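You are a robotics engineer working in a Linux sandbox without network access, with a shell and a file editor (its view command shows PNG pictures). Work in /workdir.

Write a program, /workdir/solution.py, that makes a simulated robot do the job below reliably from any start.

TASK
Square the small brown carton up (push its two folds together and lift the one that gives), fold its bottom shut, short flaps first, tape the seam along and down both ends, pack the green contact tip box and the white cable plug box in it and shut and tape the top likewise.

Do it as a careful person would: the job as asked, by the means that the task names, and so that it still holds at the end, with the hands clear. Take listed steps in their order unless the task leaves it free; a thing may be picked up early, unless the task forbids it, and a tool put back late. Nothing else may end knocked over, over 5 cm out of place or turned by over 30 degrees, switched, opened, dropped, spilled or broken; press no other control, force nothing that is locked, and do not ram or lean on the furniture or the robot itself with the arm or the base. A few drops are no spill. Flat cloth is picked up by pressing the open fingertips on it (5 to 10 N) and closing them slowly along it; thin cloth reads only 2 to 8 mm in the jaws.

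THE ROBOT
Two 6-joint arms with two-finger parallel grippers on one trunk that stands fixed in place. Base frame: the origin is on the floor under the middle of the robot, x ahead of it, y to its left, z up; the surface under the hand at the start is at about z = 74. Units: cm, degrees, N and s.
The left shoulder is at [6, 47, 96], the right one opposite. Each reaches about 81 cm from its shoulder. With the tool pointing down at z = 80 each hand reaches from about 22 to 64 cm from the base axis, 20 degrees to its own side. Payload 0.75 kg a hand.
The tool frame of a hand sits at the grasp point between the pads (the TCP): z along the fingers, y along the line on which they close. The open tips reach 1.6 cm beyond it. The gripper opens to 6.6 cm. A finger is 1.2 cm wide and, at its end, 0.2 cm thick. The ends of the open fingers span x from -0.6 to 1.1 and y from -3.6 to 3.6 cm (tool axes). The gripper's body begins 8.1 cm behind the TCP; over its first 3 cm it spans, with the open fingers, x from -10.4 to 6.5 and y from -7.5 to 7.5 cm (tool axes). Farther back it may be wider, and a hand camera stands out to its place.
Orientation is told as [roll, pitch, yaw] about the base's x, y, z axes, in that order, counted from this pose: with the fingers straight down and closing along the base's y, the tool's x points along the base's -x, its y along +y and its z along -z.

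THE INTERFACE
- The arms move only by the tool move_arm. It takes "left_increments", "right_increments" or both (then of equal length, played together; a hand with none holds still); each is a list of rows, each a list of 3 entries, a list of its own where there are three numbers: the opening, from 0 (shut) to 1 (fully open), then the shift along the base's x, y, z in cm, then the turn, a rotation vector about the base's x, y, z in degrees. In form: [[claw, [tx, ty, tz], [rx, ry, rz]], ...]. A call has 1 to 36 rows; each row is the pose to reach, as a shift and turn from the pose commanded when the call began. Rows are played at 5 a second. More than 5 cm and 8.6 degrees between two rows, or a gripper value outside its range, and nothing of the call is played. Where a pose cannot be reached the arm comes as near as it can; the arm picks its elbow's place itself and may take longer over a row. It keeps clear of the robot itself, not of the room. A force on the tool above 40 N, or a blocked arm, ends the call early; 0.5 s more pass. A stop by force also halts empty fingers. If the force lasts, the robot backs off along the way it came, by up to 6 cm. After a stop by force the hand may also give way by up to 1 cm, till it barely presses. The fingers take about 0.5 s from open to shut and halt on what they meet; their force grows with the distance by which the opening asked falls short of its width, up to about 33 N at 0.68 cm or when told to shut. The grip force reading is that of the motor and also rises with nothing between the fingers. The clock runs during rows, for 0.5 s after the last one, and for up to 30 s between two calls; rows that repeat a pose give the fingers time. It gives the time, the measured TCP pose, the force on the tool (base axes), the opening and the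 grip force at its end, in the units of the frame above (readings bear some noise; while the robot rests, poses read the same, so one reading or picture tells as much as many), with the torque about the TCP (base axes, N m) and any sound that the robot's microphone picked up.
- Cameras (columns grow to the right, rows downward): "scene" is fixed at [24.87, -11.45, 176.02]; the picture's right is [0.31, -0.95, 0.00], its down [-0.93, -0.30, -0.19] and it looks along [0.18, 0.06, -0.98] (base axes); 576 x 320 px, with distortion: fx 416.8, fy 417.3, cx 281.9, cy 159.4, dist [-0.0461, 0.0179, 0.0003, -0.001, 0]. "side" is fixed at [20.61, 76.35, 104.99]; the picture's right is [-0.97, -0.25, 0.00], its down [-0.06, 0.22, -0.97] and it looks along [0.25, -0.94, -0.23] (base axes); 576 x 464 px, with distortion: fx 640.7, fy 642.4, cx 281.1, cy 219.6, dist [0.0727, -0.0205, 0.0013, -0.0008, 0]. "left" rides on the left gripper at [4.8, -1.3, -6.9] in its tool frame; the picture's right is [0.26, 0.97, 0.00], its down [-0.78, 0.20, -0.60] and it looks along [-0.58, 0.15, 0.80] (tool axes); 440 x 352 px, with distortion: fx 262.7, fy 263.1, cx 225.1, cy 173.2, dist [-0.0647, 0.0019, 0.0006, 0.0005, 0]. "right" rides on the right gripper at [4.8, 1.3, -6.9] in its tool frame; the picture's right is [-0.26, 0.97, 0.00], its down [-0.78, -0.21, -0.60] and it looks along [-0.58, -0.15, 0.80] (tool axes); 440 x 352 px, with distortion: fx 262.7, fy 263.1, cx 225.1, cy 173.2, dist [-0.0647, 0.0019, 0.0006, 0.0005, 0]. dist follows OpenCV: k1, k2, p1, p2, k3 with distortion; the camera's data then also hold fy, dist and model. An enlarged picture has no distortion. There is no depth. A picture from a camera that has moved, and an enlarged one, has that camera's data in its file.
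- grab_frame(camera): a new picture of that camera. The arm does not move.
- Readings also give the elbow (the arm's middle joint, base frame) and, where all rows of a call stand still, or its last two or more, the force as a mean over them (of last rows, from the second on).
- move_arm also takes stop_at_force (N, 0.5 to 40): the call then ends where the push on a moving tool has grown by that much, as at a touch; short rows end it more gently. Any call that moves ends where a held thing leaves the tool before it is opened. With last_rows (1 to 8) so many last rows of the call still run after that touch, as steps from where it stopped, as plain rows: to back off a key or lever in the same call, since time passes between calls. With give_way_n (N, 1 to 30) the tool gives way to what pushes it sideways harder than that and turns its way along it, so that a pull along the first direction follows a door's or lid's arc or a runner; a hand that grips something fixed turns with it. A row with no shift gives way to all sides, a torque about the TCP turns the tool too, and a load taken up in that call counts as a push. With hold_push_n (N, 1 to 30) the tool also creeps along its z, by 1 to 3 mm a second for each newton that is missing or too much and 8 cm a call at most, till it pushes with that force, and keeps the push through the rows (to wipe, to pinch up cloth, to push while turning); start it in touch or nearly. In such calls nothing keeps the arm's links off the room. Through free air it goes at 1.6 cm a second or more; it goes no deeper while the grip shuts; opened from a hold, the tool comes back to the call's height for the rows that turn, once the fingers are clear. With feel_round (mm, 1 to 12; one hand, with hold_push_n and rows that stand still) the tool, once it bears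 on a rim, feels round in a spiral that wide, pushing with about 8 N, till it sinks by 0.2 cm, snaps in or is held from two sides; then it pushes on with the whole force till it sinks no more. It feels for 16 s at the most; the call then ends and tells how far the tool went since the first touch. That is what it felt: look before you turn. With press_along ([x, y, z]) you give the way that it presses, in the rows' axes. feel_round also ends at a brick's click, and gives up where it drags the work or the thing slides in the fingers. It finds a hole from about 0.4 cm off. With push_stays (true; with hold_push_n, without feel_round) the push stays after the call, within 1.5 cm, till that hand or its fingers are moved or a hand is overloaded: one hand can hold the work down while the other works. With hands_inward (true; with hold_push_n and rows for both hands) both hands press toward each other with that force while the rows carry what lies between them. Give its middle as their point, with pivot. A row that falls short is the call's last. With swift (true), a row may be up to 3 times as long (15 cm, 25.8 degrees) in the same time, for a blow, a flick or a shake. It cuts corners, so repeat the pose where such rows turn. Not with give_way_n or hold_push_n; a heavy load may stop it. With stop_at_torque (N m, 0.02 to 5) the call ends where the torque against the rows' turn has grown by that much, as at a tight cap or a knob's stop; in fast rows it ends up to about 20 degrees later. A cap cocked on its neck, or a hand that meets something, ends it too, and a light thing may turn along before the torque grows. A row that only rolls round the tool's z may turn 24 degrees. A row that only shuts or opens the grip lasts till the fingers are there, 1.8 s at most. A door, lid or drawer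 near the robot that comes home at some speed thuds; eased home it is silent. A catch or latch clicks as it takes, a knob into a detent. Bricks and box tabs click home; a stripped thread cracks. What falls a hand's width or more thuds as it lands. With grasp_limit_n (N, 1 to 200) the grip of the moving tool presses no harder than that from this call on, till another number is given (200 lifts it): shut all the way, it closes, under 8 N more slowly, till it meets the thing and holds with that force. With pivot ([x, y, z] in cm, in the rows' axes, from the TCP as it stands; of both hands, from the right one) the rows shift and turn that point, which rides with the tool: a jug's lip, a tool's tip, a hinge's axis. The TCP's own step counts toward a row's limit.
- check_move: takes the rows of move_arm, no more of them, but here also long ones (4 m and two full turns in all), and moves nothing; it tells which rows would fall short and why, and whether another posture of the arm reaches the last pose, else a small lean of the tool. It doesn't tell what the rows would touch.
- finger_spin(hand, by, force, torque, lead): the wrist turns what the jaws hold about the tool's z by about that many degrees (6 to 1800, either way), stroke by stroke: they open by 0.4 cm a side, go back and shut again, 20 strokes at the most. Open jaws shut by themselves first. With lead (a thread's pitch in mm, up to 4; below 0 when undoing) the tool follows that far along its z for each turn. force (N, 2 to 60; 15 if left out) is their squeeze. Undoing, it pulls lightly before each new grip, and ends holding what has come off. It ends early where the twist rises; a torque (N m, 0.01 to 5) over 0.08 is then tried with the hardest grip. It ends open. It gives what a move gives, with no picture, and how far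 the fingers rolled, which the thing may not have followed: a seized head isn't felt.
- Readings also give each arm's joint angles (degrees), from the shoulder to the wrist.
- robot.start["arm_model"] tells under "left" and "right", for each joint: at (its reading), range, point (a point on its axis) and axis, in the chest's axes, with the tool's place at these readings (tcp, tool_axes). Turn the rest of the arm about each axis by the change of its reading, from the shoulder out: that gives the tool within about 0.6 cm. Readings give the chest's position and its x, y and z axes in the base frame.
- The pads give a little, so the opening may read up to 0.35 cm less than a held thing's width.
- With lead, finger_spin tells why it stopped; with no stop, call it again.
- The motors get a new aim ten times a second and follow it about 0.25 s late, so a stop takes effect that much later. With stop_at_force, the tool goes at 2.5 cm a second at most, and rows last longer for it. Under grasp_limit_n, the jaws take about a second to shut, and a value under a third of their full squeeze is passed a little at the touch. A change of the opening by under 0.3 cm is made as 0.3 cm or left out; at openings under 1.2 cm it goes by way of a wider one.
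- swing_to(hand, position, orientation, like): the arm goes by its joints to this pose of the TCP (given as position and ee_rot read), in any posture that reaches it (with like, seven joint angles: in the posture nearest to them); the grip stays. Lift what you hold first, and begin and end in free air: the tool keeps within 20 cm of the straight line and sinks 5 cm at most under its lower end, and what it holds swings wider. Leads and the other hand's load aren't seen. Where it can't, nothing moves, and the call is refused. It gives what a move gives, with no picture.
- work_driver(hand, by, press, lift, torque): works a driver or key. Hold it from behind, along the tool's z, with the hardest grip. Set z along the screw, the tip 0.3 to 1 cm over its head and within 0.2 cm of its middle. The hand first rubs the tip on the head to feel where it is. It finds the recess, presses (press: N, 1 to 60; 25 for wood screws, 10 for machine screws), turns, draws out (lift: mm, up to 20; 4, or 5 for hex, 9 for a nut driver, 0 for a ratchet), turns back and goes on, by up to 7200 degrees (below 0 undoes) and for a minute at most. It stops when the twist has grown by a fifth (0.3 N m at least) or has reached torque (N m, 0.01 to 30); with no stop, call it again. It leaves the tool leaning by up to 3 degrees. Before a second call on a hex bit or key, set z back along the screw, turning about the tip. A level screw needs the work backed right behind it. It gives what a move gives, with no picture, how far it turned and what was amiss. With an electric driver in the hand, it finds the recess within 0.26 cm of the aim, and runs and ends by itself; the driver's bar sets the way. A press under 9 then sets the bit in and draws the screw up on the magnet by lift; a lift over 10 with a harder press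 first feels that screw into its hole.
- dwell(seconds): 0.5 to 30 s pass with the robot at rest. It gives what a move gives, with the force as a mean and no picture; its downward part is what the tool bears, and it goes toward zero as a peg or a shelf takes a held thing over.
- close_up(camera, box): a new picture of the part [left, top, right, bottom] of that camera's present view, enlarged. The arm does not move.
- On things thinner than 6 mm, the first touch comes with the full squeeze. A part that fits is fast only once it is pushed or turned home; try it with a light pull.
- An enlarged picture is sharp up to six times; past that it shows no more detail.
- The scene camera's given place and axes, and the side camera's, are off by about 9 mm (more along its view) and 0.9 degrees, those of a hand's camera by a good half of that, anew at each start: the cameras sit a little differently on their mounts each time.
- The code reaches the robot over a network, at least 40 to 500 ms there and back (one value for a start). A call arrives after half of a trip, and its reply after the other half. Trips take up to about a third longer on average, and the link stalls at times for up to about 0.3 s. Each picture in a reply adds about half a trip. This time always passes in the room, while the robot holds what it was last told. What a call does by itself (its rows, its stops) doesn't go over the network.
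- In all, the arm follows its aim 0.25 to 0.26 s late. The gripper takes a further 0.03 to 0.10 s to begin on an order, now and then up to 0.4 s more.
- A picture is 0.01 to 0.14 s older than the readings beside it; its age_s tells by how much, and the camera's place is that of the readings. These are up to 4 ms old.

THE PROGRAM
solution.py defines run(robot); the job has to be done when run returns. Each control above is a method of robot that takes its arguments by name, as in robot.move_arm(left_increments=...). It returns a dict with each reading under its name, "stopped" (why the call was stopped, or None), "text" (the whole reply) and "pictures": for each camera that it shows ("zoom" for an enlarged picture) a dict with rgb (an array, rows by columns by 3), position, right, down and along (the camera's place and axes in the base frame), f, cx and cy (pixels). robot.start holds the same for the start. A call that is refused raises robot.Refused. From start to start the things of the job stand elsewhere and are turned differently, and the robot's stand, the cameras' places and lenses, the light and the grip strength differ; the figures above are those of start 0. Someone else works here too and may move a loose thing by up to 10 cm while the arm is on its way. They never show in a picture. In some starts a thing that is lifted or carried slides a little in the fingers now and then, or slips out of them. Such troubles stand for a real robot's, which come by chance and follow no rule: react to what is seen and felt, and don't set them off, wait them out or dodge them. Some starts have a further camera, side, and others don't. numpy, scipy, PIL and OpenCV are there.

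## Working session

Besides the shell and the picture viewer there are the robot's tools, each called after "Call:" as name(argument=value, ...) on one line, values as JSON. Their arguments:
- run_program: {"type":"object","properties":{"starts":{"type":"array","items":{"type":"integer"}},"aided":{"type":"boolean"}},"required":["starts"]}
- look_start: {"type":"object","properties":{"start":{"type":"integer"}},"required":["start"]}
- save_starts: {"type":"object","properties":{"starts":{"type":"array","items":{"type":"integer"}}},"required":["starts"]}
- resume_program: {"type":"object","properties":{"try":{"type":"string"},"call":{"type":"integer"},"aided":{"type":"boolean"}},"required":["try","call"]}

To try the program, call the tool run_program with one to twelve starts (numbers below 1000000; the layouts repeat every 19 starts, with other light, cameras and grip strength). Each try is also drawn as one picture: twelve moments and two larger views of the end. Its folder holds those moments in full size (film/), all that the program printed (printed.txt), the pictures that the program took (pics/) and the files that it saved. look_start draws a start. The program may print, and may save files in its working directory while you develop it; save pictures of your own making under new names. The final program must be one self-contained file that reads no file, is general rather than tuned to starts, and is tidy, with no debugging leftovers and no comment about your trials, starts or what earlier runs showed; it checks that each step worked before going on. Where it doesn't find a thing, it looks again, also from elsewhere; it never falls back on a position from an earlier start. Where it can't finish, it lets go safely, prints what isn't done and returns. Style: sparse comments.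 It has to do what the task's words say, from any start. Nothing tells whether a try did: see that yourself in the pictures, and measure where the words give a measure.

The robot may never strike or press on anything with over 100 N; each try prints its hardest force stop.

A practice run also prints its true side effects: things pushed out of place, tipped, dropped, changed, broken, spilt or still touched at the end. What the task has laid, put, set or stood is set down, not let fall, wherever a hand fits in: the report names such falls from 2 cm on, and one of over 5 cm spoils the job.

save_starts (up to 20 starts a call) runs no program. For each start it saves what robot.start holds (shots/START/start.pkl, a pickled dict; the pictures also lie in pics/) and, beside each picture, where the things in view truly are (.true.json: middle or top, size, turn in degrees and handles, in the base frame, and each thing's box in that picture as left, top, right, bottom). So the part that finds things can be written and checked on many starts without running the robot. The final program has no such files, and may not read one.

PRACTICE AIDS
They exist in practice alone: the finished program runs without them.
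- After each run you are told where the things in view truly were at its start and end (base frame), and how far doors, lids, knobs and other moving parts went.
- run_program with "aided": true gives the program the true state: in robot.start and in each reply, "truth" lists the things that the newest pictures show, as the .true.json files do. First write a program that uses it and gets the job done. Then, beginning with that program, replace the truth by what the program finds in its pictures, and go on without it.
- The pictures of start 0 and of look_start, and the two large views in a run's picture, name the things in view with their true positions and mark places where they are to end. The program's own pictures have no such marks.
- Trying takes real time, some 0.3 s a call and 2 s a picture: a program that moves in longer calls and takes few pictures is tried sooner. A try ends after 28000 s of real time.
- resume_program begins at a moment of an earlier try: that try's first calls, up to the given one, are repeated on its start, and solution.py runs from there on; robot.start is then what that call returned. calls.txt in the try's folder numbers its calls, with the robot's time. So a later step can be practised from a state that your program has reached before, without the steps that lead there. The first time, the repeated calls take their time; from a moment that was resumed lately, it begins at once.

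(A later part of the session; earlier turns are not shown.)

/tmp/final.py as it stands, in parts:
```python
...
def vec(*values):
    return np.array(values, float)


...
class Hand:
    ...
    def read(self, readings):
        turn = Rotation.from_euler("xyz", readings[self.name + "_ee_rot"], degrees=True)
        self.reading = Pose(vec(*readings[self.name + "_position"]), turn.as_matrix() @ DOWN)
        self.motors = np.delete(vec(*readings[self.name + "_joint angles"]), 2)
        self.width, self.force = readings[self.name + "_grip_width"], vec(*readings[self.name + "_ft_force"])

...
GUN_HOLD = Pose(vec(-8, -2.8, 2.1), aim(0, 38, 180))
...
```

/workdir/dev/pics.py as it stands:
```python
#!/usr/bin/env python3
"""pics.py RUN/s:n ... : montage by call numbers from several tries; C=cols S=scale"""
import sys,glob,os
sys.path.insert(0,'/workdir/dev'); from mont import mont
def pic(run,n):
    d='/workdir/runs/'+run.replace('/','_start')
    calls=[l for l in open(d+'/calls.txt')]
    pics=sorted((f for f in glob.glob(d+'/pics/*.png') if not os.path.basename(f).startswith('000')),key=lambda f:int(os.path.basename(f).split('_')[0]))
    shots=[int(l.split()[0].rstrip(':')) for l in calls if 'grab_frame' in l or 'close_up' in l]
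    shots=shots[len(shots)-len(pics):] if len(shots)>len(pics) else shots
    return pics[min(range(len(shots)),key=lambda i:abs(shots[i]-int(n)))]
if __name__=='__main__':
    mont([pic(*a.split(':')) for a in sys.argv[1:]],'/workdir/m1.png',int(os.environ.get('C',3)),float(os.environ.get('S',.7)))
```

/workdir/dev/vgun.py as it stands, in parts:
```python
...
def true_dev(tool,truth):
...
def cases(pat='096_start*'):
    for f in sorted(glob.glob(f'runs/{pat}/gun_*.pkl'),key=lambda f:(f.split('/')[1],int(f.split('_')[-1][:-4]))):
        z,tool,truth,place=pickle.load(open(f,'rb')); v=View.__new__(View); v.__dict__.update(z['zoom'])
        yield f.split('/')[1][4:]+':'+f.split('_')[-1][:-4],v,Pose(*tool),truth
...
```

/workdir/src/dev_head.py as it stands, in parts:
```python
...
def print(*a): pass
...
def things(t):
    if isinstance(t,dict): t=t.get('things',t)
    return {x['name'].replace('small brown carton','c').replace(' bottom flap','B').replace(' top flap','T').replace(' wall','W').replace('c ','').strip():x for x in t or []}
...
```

```bash
cd /workdir && S=.75 C=3 dev/pics.py 100/22:335 100/22:341 100/22:343 100/22:353 100/22:374 100/22:383; sed -n '338,350p' runs/100_start22/calls.txt | tr '\n' ';'; grep "tilt" runs/100_start22/log.txt | grep -v lies | head -8; python3 - <<'EOF'
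exec(open('/workdir/dev/vgun.py').read())
import builtins
for n,v,tool,truth in cases('100_start22'):
    r=true_dev(tool,truth)
    if r: 
        dev,P=r; g=things(truth)['red tape gun']; G=tool.R@GUN_HOLD.R.T
        builtins.print(n,dev.round(1),'handle',((vec(*g['handles'][0])-tool.p)@G).round(1),tool.p.round(1))
EOF
```

```text
338 556.9 s move_arm;339 560.9 s move_arm;340 564.1 s move_arm;341 564.2 s close_up;342 565.7 s move_arm;343 565.8 s close_up;344 567.9 s move_arm;345 568.9 s move_arm;346 570.6 s move_arm;347 572.5 s move_arm;348 574.5 s move_arm;349 575.9 s move_arm;350 576.7 s move_arm;  tilt (-10, 65, 0) 9.29
  tilt (-30, 65, 0) 6.00
  tilt (-10, 65, 0) 8.33
  tilt (-30, 65, 0) 6.12
  tilt (-10, 65, 0) 8.23
  tilt (-30, 65, 0) 7.61
  tilt (-30, 56, 12) 10.50
  tilt (-30, 56, 8) 11.12
start22:341 [-0.1  1.5  0.4] handle [-4.9 -0.6  0.9] [ 63.4 -34.5 108.8]
start22:343 [-1.3  1.5  0.3] handle [-5.1 -0.5  1. ] [ 59.6 -30.2 107.4]
start22:380 [-0.4  3.8  0.3] handle [-4.9 -0.5  0.5] [ 63.3 -34.1 108.7]
start22:382 [-1.1  3.9 -0. ] handle [-5.1 -0.5  0.5] [ 59.8 -30.  107.4]
start22:433 [0.1 2.1 0.7] handle [-4.8 -0.6  0.5] [ 63.4 -34.5 108.9]
start22:435 [-0.5  2.   0.1] handle [-5.  -0.5  0.6] [ 59.6 -30.2 107.5]
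start22:566 [-0.6  9.2  0.6] handle [-4.5 -0.5  0.7] [ 61.6 -30.7 106.8]
start22:568 [-1.   9.1  0.2] handle [-4.8 -0.5  0.8] [ 55.  -24.1 107.4]
start22:807 [-0.   4.6  0.3] handle [-4.7 -0.6  1.2] [ 63.6 -36.1 108. ]
start22:809 [-0.8  4.5  0.6] handle [-4.9 -0.5  1.3] [ 58.6 -30.2 107.4]
```

View /workdir/m1.png

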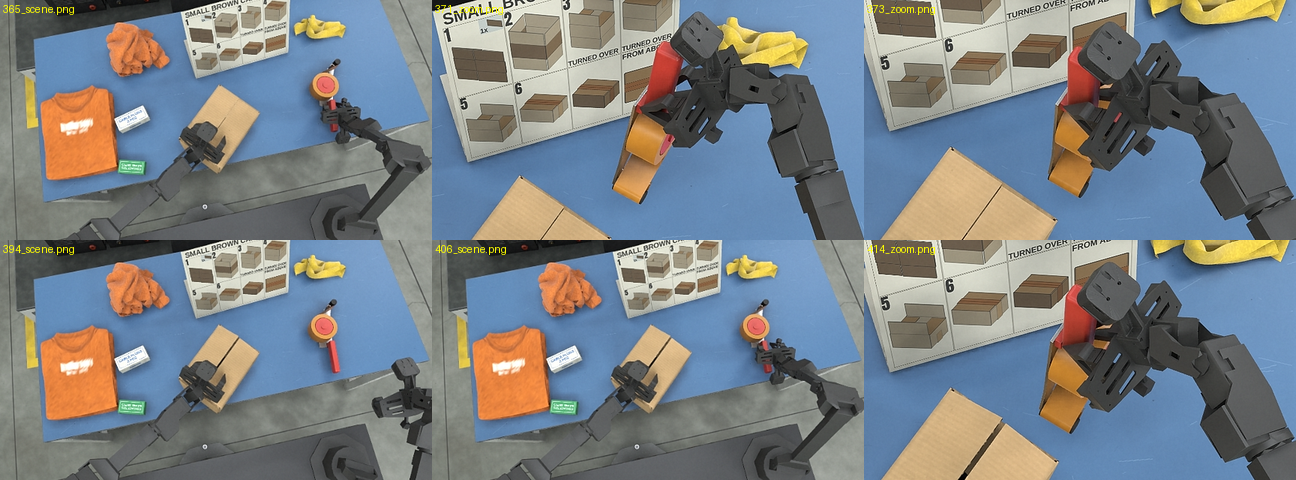

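```bash
cd /workdir && wc -l src/*.py && cat src/f_tape.py
```

```text
   113 src/a_geom.py
   328 src/b_arm.py
   416 src/c_eye.py
   502 src/d_job.py
   161 src/dev_head.py
   270 src/e_flaps.py
   312 src/f_tape.py
   106 src/g_pack.py
    18 src/h_run.py
  2226 total

    # ------------------------------------------------------------ taping

    def slide_gun(self):
        """Take a fallen gun by its handle and slide it round toward its own place; tip it over if it stands on edge."""
        hand, gun = self.right, self.gun
        on_edge = gun in GUNS_ON_EDGE

        def grips():
            place = self.places[gun]
            for slant, lean, from_end, roll in product((0, 12, -12), (20, 0, -20, -40), (5.5, 8.5), (180, 0)):
                point = on_table(place) + rot(Z, place[2]) @ np.maximum(on_handle(gun, from_end), (-99, -99, 2.5))
                grip = Pose(point, rot(heading(place[2]), slant) @ aim(place[2], lean, roll))
                path = [shifted(grip, 8 * Z, OPEN), grip]
                if np.linalg.norm(point + OUTLINE @ grip.R.T - gun.at(place)[0].mean(axis=0), axis=1).min() > 7.5 and hand.plan(path)[0] > 0:
                    yield path

        def paths():
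            place = self.places[gun]
            for turn, (above, grip) in product((0, 40, -40, 80, -80, 120, -120, 180), grips()):
                target = self.gun_home + vec(-2, 0, turn + (gun.pitch if on_edge else 0))
                way = [self.carried(gun, grip, place + wrap(target - place) * done) for done in (0.25, 0.5, 0.75, 1)]
                axis = heading(target[2])
                tipped = [Pose(turned(way[-1].p, axis, angle, on_table(target)), rot(axis, angle) @ way[-1].R) for angle in range(25, 66, 10)]
                way += [pose for pose in tipped if on_edge and pose.p[2] + (OUTLINE[2:] @ pose.R[2]).min() > TABLE + 1.2]
                if min(self.off_carton(pose.p + OUTLINE @ pose.R.T) for pose in (grip, *way)) > 0.5:
                    yield [above, grip, *way, backed(way[-1], 8)]

        def nearer():
            roll = gun.at(self.places[gun])[0]
            top = vec(*roll.mean(axis=0)[:2], roll[:, 2].max())
            return top, [self.places[gun] + 7 * heading(bearing(hand.shoulder - top))]

        if not any(hand.plan(path)[0] > 1 for path in paths()):
            return self.drag(hand, gun, nearer, 0)
        _, grip, *way, away = self.approach(gun, lambda: {hand: hand.choose(paths(), 5)})[hand]
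        self.grip_handle(grip, 3.2 if on_edge else 2.15)
        self.arms.move({hand: way + way[-1:]}, 1.5, 4)
        probe("slid", True)
        self.arms.grip(hand, 5.5)
        self.arms.move({hand: away}, 1.5)

    def grip_handle(self, grip, width=2.15):
        hand = self.right
        self.arms.move({hand: shifted(grip, 4.5 * Z)})
        self.arms.settle(hand)
        self.arms.move({hand: [grip] * 2}, 1.0)
        probe("gun", True)
        if abs(self.arms.grip(hand, 0) / width - 1) > 0.11:
            log("  width", hand.width)
            self.release_handle(grip)
            raise Trouble("cannot take hold of the tape gun")

    def release_handle(self, grip):
        self.right.free()
        self.arms.grip(self.right, 5.3)
        self.arms.move({self.right: shifted(grip, 7 * Z)})

    def handle_end(self, gun, place, height):
        return on_table(place, height) + rot(Z, place[2]) @ (on_handle(gun, 2) * vec(1, 1, 0))

    def overturn_gun(self):
        """Lift a gun that lies plate up by its handle's end, till it hangs from the fingers, and lay it down the other way."""
        hand, gun = self.right, self.gun

        def lifting(roll, pull):
            end = self.handle_end(gun, self.places[gun], 2.3)
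            grip, top = Pose(end, aim(self.places[gun][2], 0, roll)), 31.5 * Z + pull * heading(bearing(hand.shoulder - end))
            return [shifted(grip, 8 * Z, OPEN), grip, shifted(grip, 10 * Z), shifted(grip, top)]

        def laying(roll):
            yaw, end = self.gun_home[2], self.handle_end(GUN, self.gun_home, 2.5)
            return [Pose(end + ahead * heading(yaw) + up * Z, aim(yaw, lean, roll + 180)) for ahead, up, lean in HANDLE_WAY]

        rolls = [roll for roll in (0, 180) if hand.plan(laying(roll))[0] > 0]
        if not any(hand.plan(lifting(roll, 16))[0] > 1 for roll in rolls):
            return self.slide_gun()
        _, grip, *lift = self.approach(gun, lambda: {hand: hand.choose(lifting(roll, pull) for pull in (0, 8, 16) for roll in rolls)})[hand]
        path = laying(0 if grip.R[:, 0] @ heading(self.places[gun][2]) < 0 else 180)
        self.grip_handle(grip)
        hand.take(None, 2.5, np.zeros(3))
        self.arms.move({hand: lift}, 1.5)
        self.arms.travel({hand: path}, TABLE + 28)
        self.arms.move({hand: path[1:] + path[-1:]}, 1.2, 4)
        probe("laid", True)
        self.release_handle(path[-1])

    def gun_grips(self, place, up, opening=None):
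        """Paths down to the handle. The gun turns to suit fingers that are a little askew, which the wrist may need."""
        for askew in (0, 4, -4, 8, -8):
            grip = Pose(on_table(place) + rot(Z, place[2]) @ self.gun_hold.p, rot(Z, place[2] + askew) @ GUN_HOLD.R)
            if self.off_carton(grip.p + OUTLINE @ grip.R.T) > 1:
                yield [shifted(grip, vec(-0.2, 0, 1) * up, opening), grip]

    def can_take_gun(self, place):
        return any(self.right.plan(path)[0] > 1 for path in self.gun_grips(place, 9))

    def ready_gun(self):
        """Get the gun to lie on its plate, where the hand can take it."""
        self.gun_hold = held(9)
        for _ in range(TRIES):
            self.find_gun()
            if self.gun is GUN and self.can_take_gun(self.places[GUN]):
                return
            if self.gun_home is None:
                self.gun_home = vec(self.work_place[0] + 12, self.places[GUN][1], 0)
            with carrying_on():
                self.overturn_gun() if self.gun is OVERTURNED_GUN else self.slide_gun()
            self.withdraw(self.right)
        raise Trouble("the tape gun lies where it cannot be taken")

    def take_gun(self):
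        self.ready_gun()
        hand = self.right
        grip = self.approach(GUN, lambda: {hand: hand.choose(self.gun_grips(self.places[GUN], 9, 5.3), 4)})[hand][1]
        if self.gun_home is None:
            self.gun_home = self.places[GUN]
        self.grip_handle(grip)
        hand.take(GUN, 2.5, vec(4, 1, 0) @ GUN_HOLD.R, (block((-18.4, 11.6), (-7.3, 5.3), (-1, 5.3)) - GUN_HOLD.p) @ GUN_HOLD.R)

    def put_gun_back(self):
        hand = self.right
        above, grip = hand.choose(self.gun_grips(self.gun_home, 4), 4)
        if hand.at.p[1] > -55 and hand.at.p[2] > 85:
            self.arms.travel({hand: self.hanging()}, self.on_rim(0, 0, 4)[2])
        self.arms.travel({hand: [above, grip]}, 78)
        self.arms.settle(hand)
        self.arms.press({hand: shifted(grip, -0.2 * Z)}, speed=0.8)
        self.release_handle(grip)

    def return_gun(self):
        """Get the gun to lie where it was taken from."""
        for _ in range(4):
            if self.right.holds is GUN:
                with carrying_on():
                    self.put_gun_back()
            self.find_gun()
            if self.gun_home is None or self.gun is GUN and (np.abs(wrap(self.places[GUN] - self.gun_home)) < (2.5, 2.5, 16)).all():
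                self.gun_home = None
                return
            self.take_gun()
        raise Trouble("the tape gun is not back in its place")

    def roller_at(self, step, off=0.0):
        """The gun is pulled from right to left, head down, its handle leading."""
        along, up, lean = step[:3]
        back = heading(self.places[self.carton][2])
        across = np.cross(back, Z)
        first, last, tilt = self.gun_slant
        lean, tilt = np.interp(lean, (-30, 0, 65), (first, 0, last)), np.interp(lean, (0, 65), (0, tilt))
        gun = rot(back, tilt) @ rot(across, lean) @ np.column_stack([-Z, back, across])
        creep = np.interp(along, (8, 13), (0.25, -0.3))  # on the top the roller creeps toward the robot
        roller = self.on_rim(along, creep, up) - (off * unit(self.roller_push(step)) if any(step[3:]) else 0)
        return Pose(roller + gun @ (self.gun_hold.p - ROLLER), gun @ self.gun_hold.R)

    def roller_push(self, step):
        return step[3] * heading(self.places[self.carton][2]) + step[4] * Z

    def hanging(self):
        """Here the gun can turn between lying and hanging, low over the table and clear of the carton."""
        return Pose(vec(self.work_place[0] + 7, -60, 100), self.roller_at((0, 0, 3)).R)

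    def slant_gun(self):
        """Lean the gun less at the walls, or tilt it sideways at the last one, only as far as the arm needs."""
        for (last, tilt), first in product(((65, 0), (65, 4), (60, 0), (63, 8), (56, 4), (56, 8), (56, 12)), (-30, -20, -10, 0)):
            self.gun_slant = first, last, tilt
            path = [self.hanging(), *map(self.roller_at, TAPE_WAY)]
            if self.right.plan(path)[0] > 5:
                break
        log("  tilt", self.gun_slant, self.right.plan(path)[0])
        return path

    def see_hold(self, views):
        """Add an overhead view, and find from all so far how the gun has drooped and slid in the fingers."""
        def gun(x):
            return [(corners - held(*x).p) @ held(*x).R for corners in HANGING_GUN.solids]

        tool, usual = self.right.at, vec(9, 0, 0, 0)
        view = self.eyes.place(self.eyes.shoot_round([tool.p + corners @ tool.R.T for corners in gun(usual)], 7))
        views.append(view.moved(tool.R.T, (view.position - tool.p) @ tool.R))
        x, unsure, fitting = fit_outlines(lambda x: (views, [gun(x)]), usual, vec(6, 1, 2, 0.5), [HANGING_GUN], 3)
        log("  hold", x, unsure, fitting)
        pickle.dump(({'zoom': {k: v for k, v in view.__dict__.items() if k != 'colours'}}, tuple(tool), self.arms.robot.truth, self.places[self.carton]), open(f'gun_{self.arms.robot.n}.pkl', 'wb'))  # dev
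        if len(views) > 1 and fitting > 0.45 and unsure[0] < 1.5 and unsure[2] < 0.8 and abs(x[2]) < 2.5:
            self.gun_hold = held(*x)
            return True
        return False

    def bring_gun(self):
        self.arms.travel({self.right: self.slant_gun()}, 79)
        views = []
        for step in ((21, -2, -20), (19, -3, 5), (21, 2, -30), (20, -2, -8)):
            pose = shifted(self.roller_at(step), 4 * heading(self.places[self.carton][2] - 90))
            if self.right.plan([self.right.goal, pose])[0] > 3:
                self.arms.move({self.right: [pose] * 2})
                if self.see_hold(views):
                    self.slant_gun()
                    self.arms.move({self.right: self.roller_at(TAPE_WAY[0])})
                    self.arms.settle(self.right)
                    return
        raise Trouble("the tape gun does not sit well in the hand")

    def anchor(self):
        """Hold the carton down beside the seam, out of the gun's way."""
        hand = self.left
        path = hand.choose([by_corner(self.on_rim(-9, 6.5, up), self.toward(azimuth, lean), 0) for up in (4, 0.3)]
                           for lean in (55, 45) for azimuth in (-50, -42, -58))
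        if hand.busy:
            self.arms.move({hand: [shifted(hand.goal, 2 * Z), backed(shifted(hand.goal, 2 * Z), 4)]}, 1.5)
        self.arms.travel({hand: path}, self.on_rim(0, 0, 3)[2])
        self.arms.bear_down(hand, path[1], 20)
        hand.busy = True
        probe("anchor" + F(), True)
        self.look(self.carton)

    def roll(self, steps):
        """Roll tape onto one face, following the card and pressing harder where no tape is heard to come."""
        hand, roller, force = self.right, (ROLLER - self.gun_hold.p) @ self.gun_hold.R, self.roller_push(steps[0])
        inward = -Z if force[2] < -2 else heading(bearing(force))
        depth, lead = 0, np.zeros(3)
        for step in steps:
            pose, rips = self.roller_at(step), self.arms.rips
            for deeper in (0, 0.2, 0.4, 0.6):
                self.arms.move({hand: [shifted(pose, (depth + deeper) * inward + lead)] * 2}, 1.0, 4, {hand: (force, roller)})
                gshow((step[:2], round(depth + deeper, 1), lead.round(1)))
                miss = hand.at.p - pose.p + (hand.at.R - pose.R) @ roller
                depth = np.clip(miss @ inward, -0.8, 1.4)
                lead = np.clip(lead - 0.6 * (miss - (miss @ inward) * inward), -1, 1)
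                if self.arms.rips > rips:
                    break

    def lay_tape(self):
        """Pass along the seam. The left hand makes way once the tape holds the flaps."""
        self.look(self.carton)
        if not self.left.busy:
            self.anchor()
        self.bring_gun()
        passed, rips = [], self.arms.rips
        try:
            for (left_half, *push), steps in groupby(TAPE_WAY, lambda step: (step[0] < 4, *step[3:])):
                steps = list(steps)
                if left_half and self.folded < TAPED:
                    if self.arms.rips < rips + 4:
                        raise Trouble("no tape is heard to come off the roll")
                    self.folded = TAPED
                    self.anchor()
                passed += steps
                if any(push):
                    self.roll(steps)
                else:
                    self.arms.move({self.right: [*map(self.roller_at, steps)]}, 1.0, 4)
                    gshow(steps[-1][:2])
        except Trouble:
            here = min(range(len(passed)), key=lambda i: np.linalg.norm(self.roller_at(passed[i]).p - self.right.at.p))
            self.arms.move({self.right: [self.roller_at(step, 3) for step in passed[here::-1]]}, 1.5)
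            raise

    def leave_carton(self):
        if self.left.busy:
            self.arms.press({self.left: shifted(self.left.goal, 4 * Z)})
            self.left.free()
        self.floor = self.on_rim(0, 0, 4)[2]
        self.rest(self.left)

    def tape_shows(self, view, spots):
        """For each spot of the seam, whether it is of a deeper colour than the card to either side."""
        shows = []
        for along, up in spots:
            row = vec(*[self.on_rim(along, across, up) for across in (-1.2, -0.8, 0.8, 1.2, -6.5, -5.5, -4.5, 4.5, 5.5, 6.5)])
            seam, beside = np.split(sample(view.colours.warmth + 2 * view.colours.redness, view.project(row[None]))[0], [4])
            card = beside[beside > 0.15]
            shows.append(len(card) > 1 and np.median(seam) > np.median(card) + 0.1)
            self.contrasts.append(np.median(seam) - np.median(card) if len(card) > 1 else 0)  # dev
        log("  tape", vec(*self.contrasts)); self.contrasts = []  # dev
        return np.array(shows)

    def is_taped(self, tail):
        """Look at each end with a hand's camera, and at the top with all three, as the tape may glare in one."""
        self.contrasts = []  # dev
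        self.look(self.carton)
        top = [(along, 0) for along in range(-10, 11, 2)]
        taped = self.tape_shows(self.eyes.place(self.eyes.shoot_round(self.carton.at(self.places[self.carton]))), top)
        for hand in (self.left, self.right):
            middle = self.on_rim(12.35 * hand.side, 0, -3)
            inward = self.places[self.carton][2] + 90 + 90 * hand.side
            aside = np.sign(wrap(bearing(middle - hand.shoulder) - inward))
            view = self.view_of(hand, middle, (25, 15, 35), 26, [inward + aside * angle for angle in (0, 20, 40)])
            self.rest(hand)
            if not self.tape_shows(view, [(12.35 * hand.side, up) for up in (-0.9, -2.85, -4.6)[:tail]]).all():
                return False
            taped |= self.tape_shows(view, top)
        return taped.all()

    def tape(self):
        if self.folded < TAPED and not self.left.busy:
            self.shut_flaps()
        passes = 0
        for _ in range(TRIES):
            if self.folded < TAPED:
                self.check_level(self.left)
            with carrying_on():
                self.take_gun()
                self.lay_tape()
                passes += 1
                self.leave_carton()
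            with carrying_on():
                self.return_gun()
            if self.folded == TAPED and not self.right.busy:
                self.leave_carton()
                if self.is_taped(3 if passes < 2 else 2):
                    return
        raise Trouble("the seam is not taped all along")
```

```bash
cd /workdir && cat src/h_run.py && cat src/b_arm.py
```

```text
def run(robot):
    job = Job(robot)
    stages = [("finding the things", job.survey), ("making room", job.clear_boxes),
              ("squaring the carton up", job.square_up), ("standing it bottom up", job.stand_up),
              ("folding the bottom shut", job.shut_flaps), ("taping the bottom", job.tape),
              ("turning the carton upright", job.turn_upright), ("packing the two boxes", job.pack),
              ("folding the top shut", job.shut_flaps), ("taping the top", job.tape),
              ("putting the tape gun back", job.return_gun)]
    for number, (_, step) in enumerate(stages):
        try:
            job.attempt(step)
        except Exception as trouble:
            job.let_go()
            print(f"Stopped: {trouble}. Not done: {', '.join(words for words, _ in stages[number:])}.")
            return
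    print("The carton is packed, shut and taped.")
# ---------------------------------------------------------------- arms

LIMITS = vec([-130, 130], [-104, 70], [2, 162], [-175, 175], [-105, 126], [-175, 175])
UPPER_ARM, FOREARM, WRIST = vec(5.955, 0, 30), 30.0, 20.0
FLANGE = rot(Y, -90) @ DOWN
FRICTION = vec(0.25, 0.95, 0.62, 0.37, 0.42, 0.37)  # degrees that a moving joint trails by
COMPLIANCE = vec(0.31, 0.55, 0.3, 0.78, 0.5, 1.5)  # degrees per N m
SAG = (3.8 * Z, vec(0, 0, -12))
# Outline of the gripper in its tool frame: tips, rail, camera, bracket, motor.
OUTLINE = vec([0, 3.6, 1.6], [0, -3.6, 1.6], [0, 7.5, -8.5], [0, -7.5, -8.5], [0, 7.5, -11],
              [0, -7.5, -11], [6.5, 0, -7], [-10.4, 0, -8.5], [-10.4, 0, -13], [3, 0, -20], [-3, 0, -20])


def leeway(q):
    """How far joints are from their limits and from the straight wrist."""
    return min((q - LIMITS[:, 0]).min(), (LIMITS[:, 1] - q).min(), 1.5 * (abs(q[4]) - 6))


class Hand:
    """One arm. Poses and joints are the true ones; only `reading` and `command` are the motors'."""

    def __init__(self, name, readings):
        self.name = name
        self.side = 1 if name == "right" else -1
        self.shoulder = vec(*readings["chest position"]) + readings["arm_model"][name]["point"][1]
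        self.offsets, self.bias = np.zeros(6), np.zeros(6)
        self.opening, self.push, self.interrupted = OPEN, None, None
        self.free()
        self.read(readings)
        self.lose_command(self.reading)

    def take(self, thing, weight, centre, solid=OUTLINE):
        """Allow from now on for a thing in the fingers, told in the tool's frame."""
        self.busy, self.holds, self.load, self.outline = True, thing, (weight * Z, centre), np.vstack([OUTLINE, solid])

    def free(self):
        self.busy, self.holds, self.load, self.outline = False, None, None, OUTLINE

    def read(self, readings):
        turn = Rotation.from_euler("xyz", readings[self.name + "_ee_rot"], degrees=True)
        self.reading = Pose(vec(*readings[self.name + "_position"]), turn.as_matrix() @ DOWN)
        self.motors = np.delete(vec(*readings[self.name + "_joint angles"]), 2)
        self.width, self.force = readings[self.name + "_grip_width"], vec(*readings[self.name + "_ft_force"])

    @property
    def at(self):
        return self.pose_of(self.motors + self.offsets)

    def lose_command(self, guess):
        """The robot has set its commanded pose itself, somewhere near the guess."""
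        self.command, self.in_step = guess, False
        self.restart()

    def restart(self):
        """Plan the next move from where the hand is, not from where it was meant to be."""
        self.goal, self.q = self.at, self.motors + self.offsets
        asked = self.solve(self.command, self.motors)
        lag = 0 if asked is None else asked - self.motors - self.bias - self.give(self.q)
        self.lag = np.clip(lag / FRICTION, -1, 1)

    def chain(self, q):
        base = rot(Z, self.side * q[0])
        elbow = self.shoulder + base @ rot(Y, q[1]) @ UPPER_ARM
        forearm = base @ rot(Y, q[1] + q[2] - 90)
        wrist = elbow + FOREARM * forearm[:, 0]
        rolled = forearm @ rot(X, self.side * q[3])
        R = rolled @ rot(Y, q[4]) @ rot(X, self.side * q[5]) @ FLANGE
        axes = [self.side * Z, base[:, 1], base[:, 1], self.side * forearm[:, 0], rolled[:, 1], self.side * R[:, 2]]
        points = [self.shoulder, self.shoulder, elbow, wrist, wrist, wrist]
        return Pose(wrist + WRIST * R[:, 2], R), np.array(axes), np.array(points)

    def pose_of(self, q):
        return self.chain(q)[0]

    def stretch(self, pose):
        return np.linalg.norm(pose.p - WRIST * pose.R[:, 2] - self.shoulder)

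    def off_platform(self, pose):
        points = pose.p + self.outline @ pose.R.T
        points[:, 1] = np.abs(points[:, 1])
        return (points - PLATFORM).max(axis=1).min()

    def postures(self, pose):
        """The joints for a pose, with the wrist bent one way and the other."""
        d = pose.p - WRIST * pose.R[:, 2] - self.shoulder
        length, upper = np.linalg.norm(d), np.linalg.norm(UPPER_ARM)
        if length > upper + FOREARM - 0.05:
            return []
        rise = np.arctan2(d[2], np.hypot(d[0], d[1]))
        up = rise + np.arccos((upper ** 2 + length ** 2 - FOREARM ** 2) / (2 * upper * length))
        down = rise - np.arccos((FOREARM ** 2 + length ** 2 - upper ** 2) / (2 * FOREARM * length))
        q2 = 90 - np.degrees(up + np.arctan2(UPPER_ARM[0], UPPER_ARM[2]))
        q3 = 90 - np.degrees(down) - q2
        M = (rot(Z, bearing(d)) @ rot(Y, q2 + q3 - 90)).T @ pose.R @ FLANGE.T
        q5 = np.degrees(np.arccos(np.clip(M[0, 0], -1, 1)))
        q1, q4, q6 = self.side * vec(bearing(d), bearing([-M[2, 0], M[1, 0]]), bearing([M[0, 2], M[0, 1]]))
        return [vec(q1, q2, q3, q4, q5, q6), vec(q1, q2, q3, wrap(q4 + 180), -q5, wrap(q6 + 180))]

    def solve(self, pose, near):
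        """The joints for a pose, with the wrist bent the same way as in `near`; None if it is too far."""
        options = self.postures(pose)
        return near + wrap(options[int(near[4] < 0)] - near) if options else None

    def plan(self, path):
        """The leeway that a path leaves, and the posture to begin it in."""
        poses = [path[0]] + [p for a, b in zip(path, path[1:]) for p in between(a, b, steps_between(a, b, 3, 6))]
        reach = 8 * min(min(60.3 - self.stretch(pose), self.off_platform(pose) - 1.7) for pose in poses)
        if reach < 0:
            return reach, None
        options = []
        for first in self.postures(path[0]):
            worst, q = min(reach, 25), first
            for pose in poses:
                q = self.solve(pose, q)
                worst = min(worst, leeway(q))
            options.append((worst, first))
        return max(options, key=lambda option: min(option[0], 12) + 4 * (option[1][4] * self.q[4] > 0))

    def choose(self, paths, enough=10):
        """The first of the paths that suits the arm well, or else the one that suits it best."""
        best, best_margin = None, 0
        for path in paths:
            margin = self.plan(path)[0]
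            if margin > enough:
                return path
            if margin > best_margin:
                best, best_margin = path, margin
        if best is None:
            raise Trouble(f"the {self.name} hand cannot reach its work")
        return best

    def lowest(self, pose):
        return pose.p[2] + (self.outline @ pose.R[2]).min()

    def lift(self, q, floor):
        """Postures that go straight up, as far as reach and wrist allow, till the hand is above a height."""
        way, pose = [q], self.pose_of(q)
        while self.lowest(pose) < floor - 0.1:
            pose = shifted(pose, min(floor - self.lowest(pose), 3.5) * Z)
            while self.stretch(pose) > 60.2:
                pose = shifted(pose, unit((self.shoulder - pose.p + WRIST * pose.R[:, 2]) * vec(1, 1, 0)) / 4)
            q = self.solve(pose, way[-1])
            if leeway(q) < min(leeway(way[-1]), 9) or abs(q[3] - way[-1][3]) > 15:
                q[3:] = way[-1][3:]
            way.append(q)
            pose = self.pose_of(q)
        return way

    def route(self, q, floor, opening=None):
        """Up to the floor, over by the joints, and down to a posture."""
        up, down = self.lift(self.q, floor), self.lift(q, floor)[::-1]
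        steps = int(np.abs((down[0] - up[-1]) * vec(1, 1, 1, 0.8, 0.8, 0.6)).max() / 3.5) + 1
        over = np.linspace(up[-1], down[0], steps + 1)[1:-1]
        for joints in over:
            while self.lowest(self.pose_of(joints)) < floor - 1:
                joints[1] -= 0.5
        return ([self.pose_of(joints)._replace(q=joints) for joints in up[1:]]
                + [self.pose_of(joints)._replace(opening=opening, q=joints) for joints in (*over, *down, q, q)])

    def leg(self, target, steps):
        if target.q is None:
            return between(self.goal, target, steps)
        return [self.pose_of(q)._replace(opening=target.opening, q=q) for q in np.linspace(self.q, target.q, steps + 1)[1:]]

    def torques(self, q, force, point):
        pose, axes, points = self.chain(q)
        return (np.cross(pose.p + pose.R @ point - points, force) * axes).sum(axis=1) / 100

    def give(self, q, push=None):
        loads = [load for load in (SAG, self.load, push) if load is not None]
        return COMPLIANCE * sum(self.torques(q, *load) for load in loads)

    def advance(self, pose, push):
        """Take the pose as the goal; returns the command that allows for the joints' friction and give."""
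        q = self.solve(pose, self.q) if pose.q is None else pose.q
        if q is None:
            raise Trouble(f"the {self.name} hand cannot reach {np.round(pose.p)}")
        self.lag = np.clip(self.lag + (q - self.q) / 0.12, -1, 1)
        self.goal, self.q, self.push, self.interrupted = Pose(pose.p, pose.R), q, push, None
        if pose.opening is not None:
            self.opening = pose.opening
        asked = q - self.offsets + self.bias + FRICTION * self.lag + self.give(q, push)
        return self.pose_of(asked)._replace(opening=self.opening)


class Arms:
    def __init__(self, robot):
        self.robot = robot
        self.left, self.right = Hand("left", robot.start), Hand("right", robot.start)
        self.rips = 0

    def call(self, control, **arguments):
        try:
            reply = getattr(self.robot, control)(**arguments)
        except self.robot.Refused as refusal:
            raise Trouble(f"the robot refused a move ({refusal})") from None
        self.left.read(reply)
        self.right.read(reply)
        self.rips += sum(line.count("rip") for line in reply["text"].splitlines() if line.startswith("heard"))
        return reply

    def rows_for(self, paths, speed, turn, push):
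        """Commands for each hand, and for each row the number of the pose that it leads to."""
        rows, numbers = {hand: [hand.command] for hand in paths}, []
        for number in range(max(map(len, paths.values()))):
            targets = {hand: path[min(number, len(path) - 1)] for hand, path in paths.items()}
            steps = max(steps_between(hand.goal, target, speed, turn) for hand, target in targets.items())
            legs = {hand: hand.leg(target, steps) for hand, target in targets.items()}
            for step in range(steps):
                commands = {hand: hand.advance(leg[step], push.get(hand)) for hand, leg in legs.items()}
                parts = max(steps_between(rows[hand][-1], row, 4.8, 8.3) for hand, row in commands.items())
                for hand, row in commands.items():
                    rows[hand] += between(rows[hand][-1], row, parts)
                numbers += [number] * parts
        return {hand: row[1:] for hand, row in rows.items()}, numbers

    def play(self, rows):
        """One call. If it is cut short harmlessly, returns its last row and whether that row is done with."""
        before = {hand: (hand.reading, hand.width) for hand in (self.left, self.right)}
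        reply = self.call("move_arm", **{hand.name + "_increments": [
            [min(row.opening / OPEN, 1), (row.p - hand.command.p).tolist(), to_rotvec(row.R @ hand.command.R.T).tolist()]
            for row in rows[hand]] for hand in rows})
        short = re.search(r"(\w+) hand out of reach.*?row (\d+).*?short by ([\d.]+)", reply["text"])
        if reply["stopped"]:
            for hand, (reading, _) in before.items():
                if hand not in rows and hand.busy:
                    hand.interrupted = hand.goal
                hand.lose_command(hand.reading if hand in rows else reading)
            for hand, (_, width) in before.items():
                if hand.opening == 0 and hand.width < width / 2 - 0.02:
                    hand.free()
                    raise Trouble("a thing slipped out of the fingers")
            if "left the tool" not in reply["stopped"]:
                raise Trouble("the arm was stopped: " + reply["stopped"])
            return int((re.findall(r"row (\d+)", reply["stopped"]) or [1])[0]) - 1, False
        last = int(short[2]) - 1 if short else -1
        for hand in rows:
            hand.command = rows[hand][last]
            if short:
                hand.lose_command(hand.command if hand.name != short[1] or float(short[3]) < 1 else hand.reading)
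        return (last, True) if short else None

    def move(self, paths, speed=2.5, turn=5.5, push=None):
        """Lead hands through their lists of poses in step, allowing for the forces that they are to push with."""
        paths = {hand: [path] if isinstance(path, Pose) else path for hand, path in paths.items()}
        push = dict(push or {})
        for _ in range(8):
            for hand in (self.left, self.right):
                # A stop of one arm also takes the other's push away.
                if hand.interrupted and hand not in paths:
                    paths[hand], push[hand] = [hand.interrupted], hand.push
            rows, numbers = self.rows_for(paths, speed, turn, push)
            for first in range(0, len(numbers), 36):
                cut = self.play({hand: rows[hand][first:first + 36] for hand in paths})
                if cut:
                    break
            else:
                return
            done = numbers[first + cut[0]] + cut[1]
            if done > numbers[-1]:
                return
            paths = {hand: path[min(done, len(path) - 1):] for hand, path in paths.items()}
        raise Trouble("the arm cannot follow its path")

    def press(self, poses, push=None, speed=1.2):
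        self.move({hand: [pose] * 2 for hand, pose in poses.items()}, speed, push=push)

    def bear_down(self, hand, pose, reading):
        """Press the fingertips down, harder by degrees, till the force reads so much."""
        for force in range(2, 14, 2):
            self.move({hand: [pose] * 2}, 0.8, push={hand: (-force * Z, TIP * Z)})
            if hand.force[2] > reading:
                return

    def settle(self, *hands, within=0.2):
        """Work off what the hands miss their goals by. For free air only."""
        for _ in range(2):
            off = [hand for hand in hands if np.linalg.norm(hand.at.p - hand.goal.p) > within]
            if not off:
                return
            for hand in off:
                miss = np.clip(hand.q - hand.motors - hand.offsets, -1.5, 1.5)
                hand.bias, hand.q = hand.bias + miss, hand.q - miss
            self.move({hand: [hand.goal] * 2 for hand in off})

    def grip(self, hand, opening):
        self.move({hand: [hand.goal._replace(opening=opening)] * 4})
        return hand.width

    def swing(self, hand, q):
        """Go by the robot's own joint move, after which the commanded pose is known exactly."""
        pose = hand.pose_of(q - hand.offsets + hand.give(q))
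        angles = Rotation.from_matrix(pose.R @ DOWN.T).as_euler("xyz", degrees=True)
        reply = self.call("swing_to", hand=hand.name, position=pose.p.tolist(), orientation=angles.tolist(),
                          like=np.insert(q - hand.offsets, 2, 0).tolist())
        if reply["stopped"]:
            hand.lose_command(hand.reading)
        else:
            hand.command, hand.in_step = pose, True
            hand.restart()

    def flip_wrist(self, hand, q, floor):
        """Plain moves do not get through the straight wrist, so swing through it, high up at the robot's side."""
        straight = vec(0, -30, 100, (hand.q[3] + q[3]) / 2, 14 * np.sign(hand.q[4]), (hand.q[5] + q[5]) / 2)
        self.move({hand: hand.route(straight, floor)}, 4, 7.5)
        self.swing(hand, straight * vec(1, 1, 1, 1, -1, 1))

    def travel(self, paths, floor):
        """Bring hands to the beginning of their paths, in postures that suit all of the path."""
        routes = {}
        for hand, path in paths.items():
            path = [path] if isinstance(path, Pose) else path
            if np.abs(hand.motors + hand.offsets - hand.q).max() > 20:
                hand.restart()
            q = hand.plan(path)[1]
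            if q is None:
                raise Trouble(f"the {hand.name} hand cannot reach {np.round(path[0].p)}")
            if q[4] * hand.q[4] < 0:
                self.flip_wrist(hand, q, floor)
            routes[hand], hand.bias = hand.route(q, floor, path[0].opening), np.zeros(6)
        if routes:
            self.move(routes, 4, 7.5)
        for hand, route in routes.items():
            if not hand.in_step:
                with suppress(Trouble):
                    self.swing(hand, route[-1].q)
```

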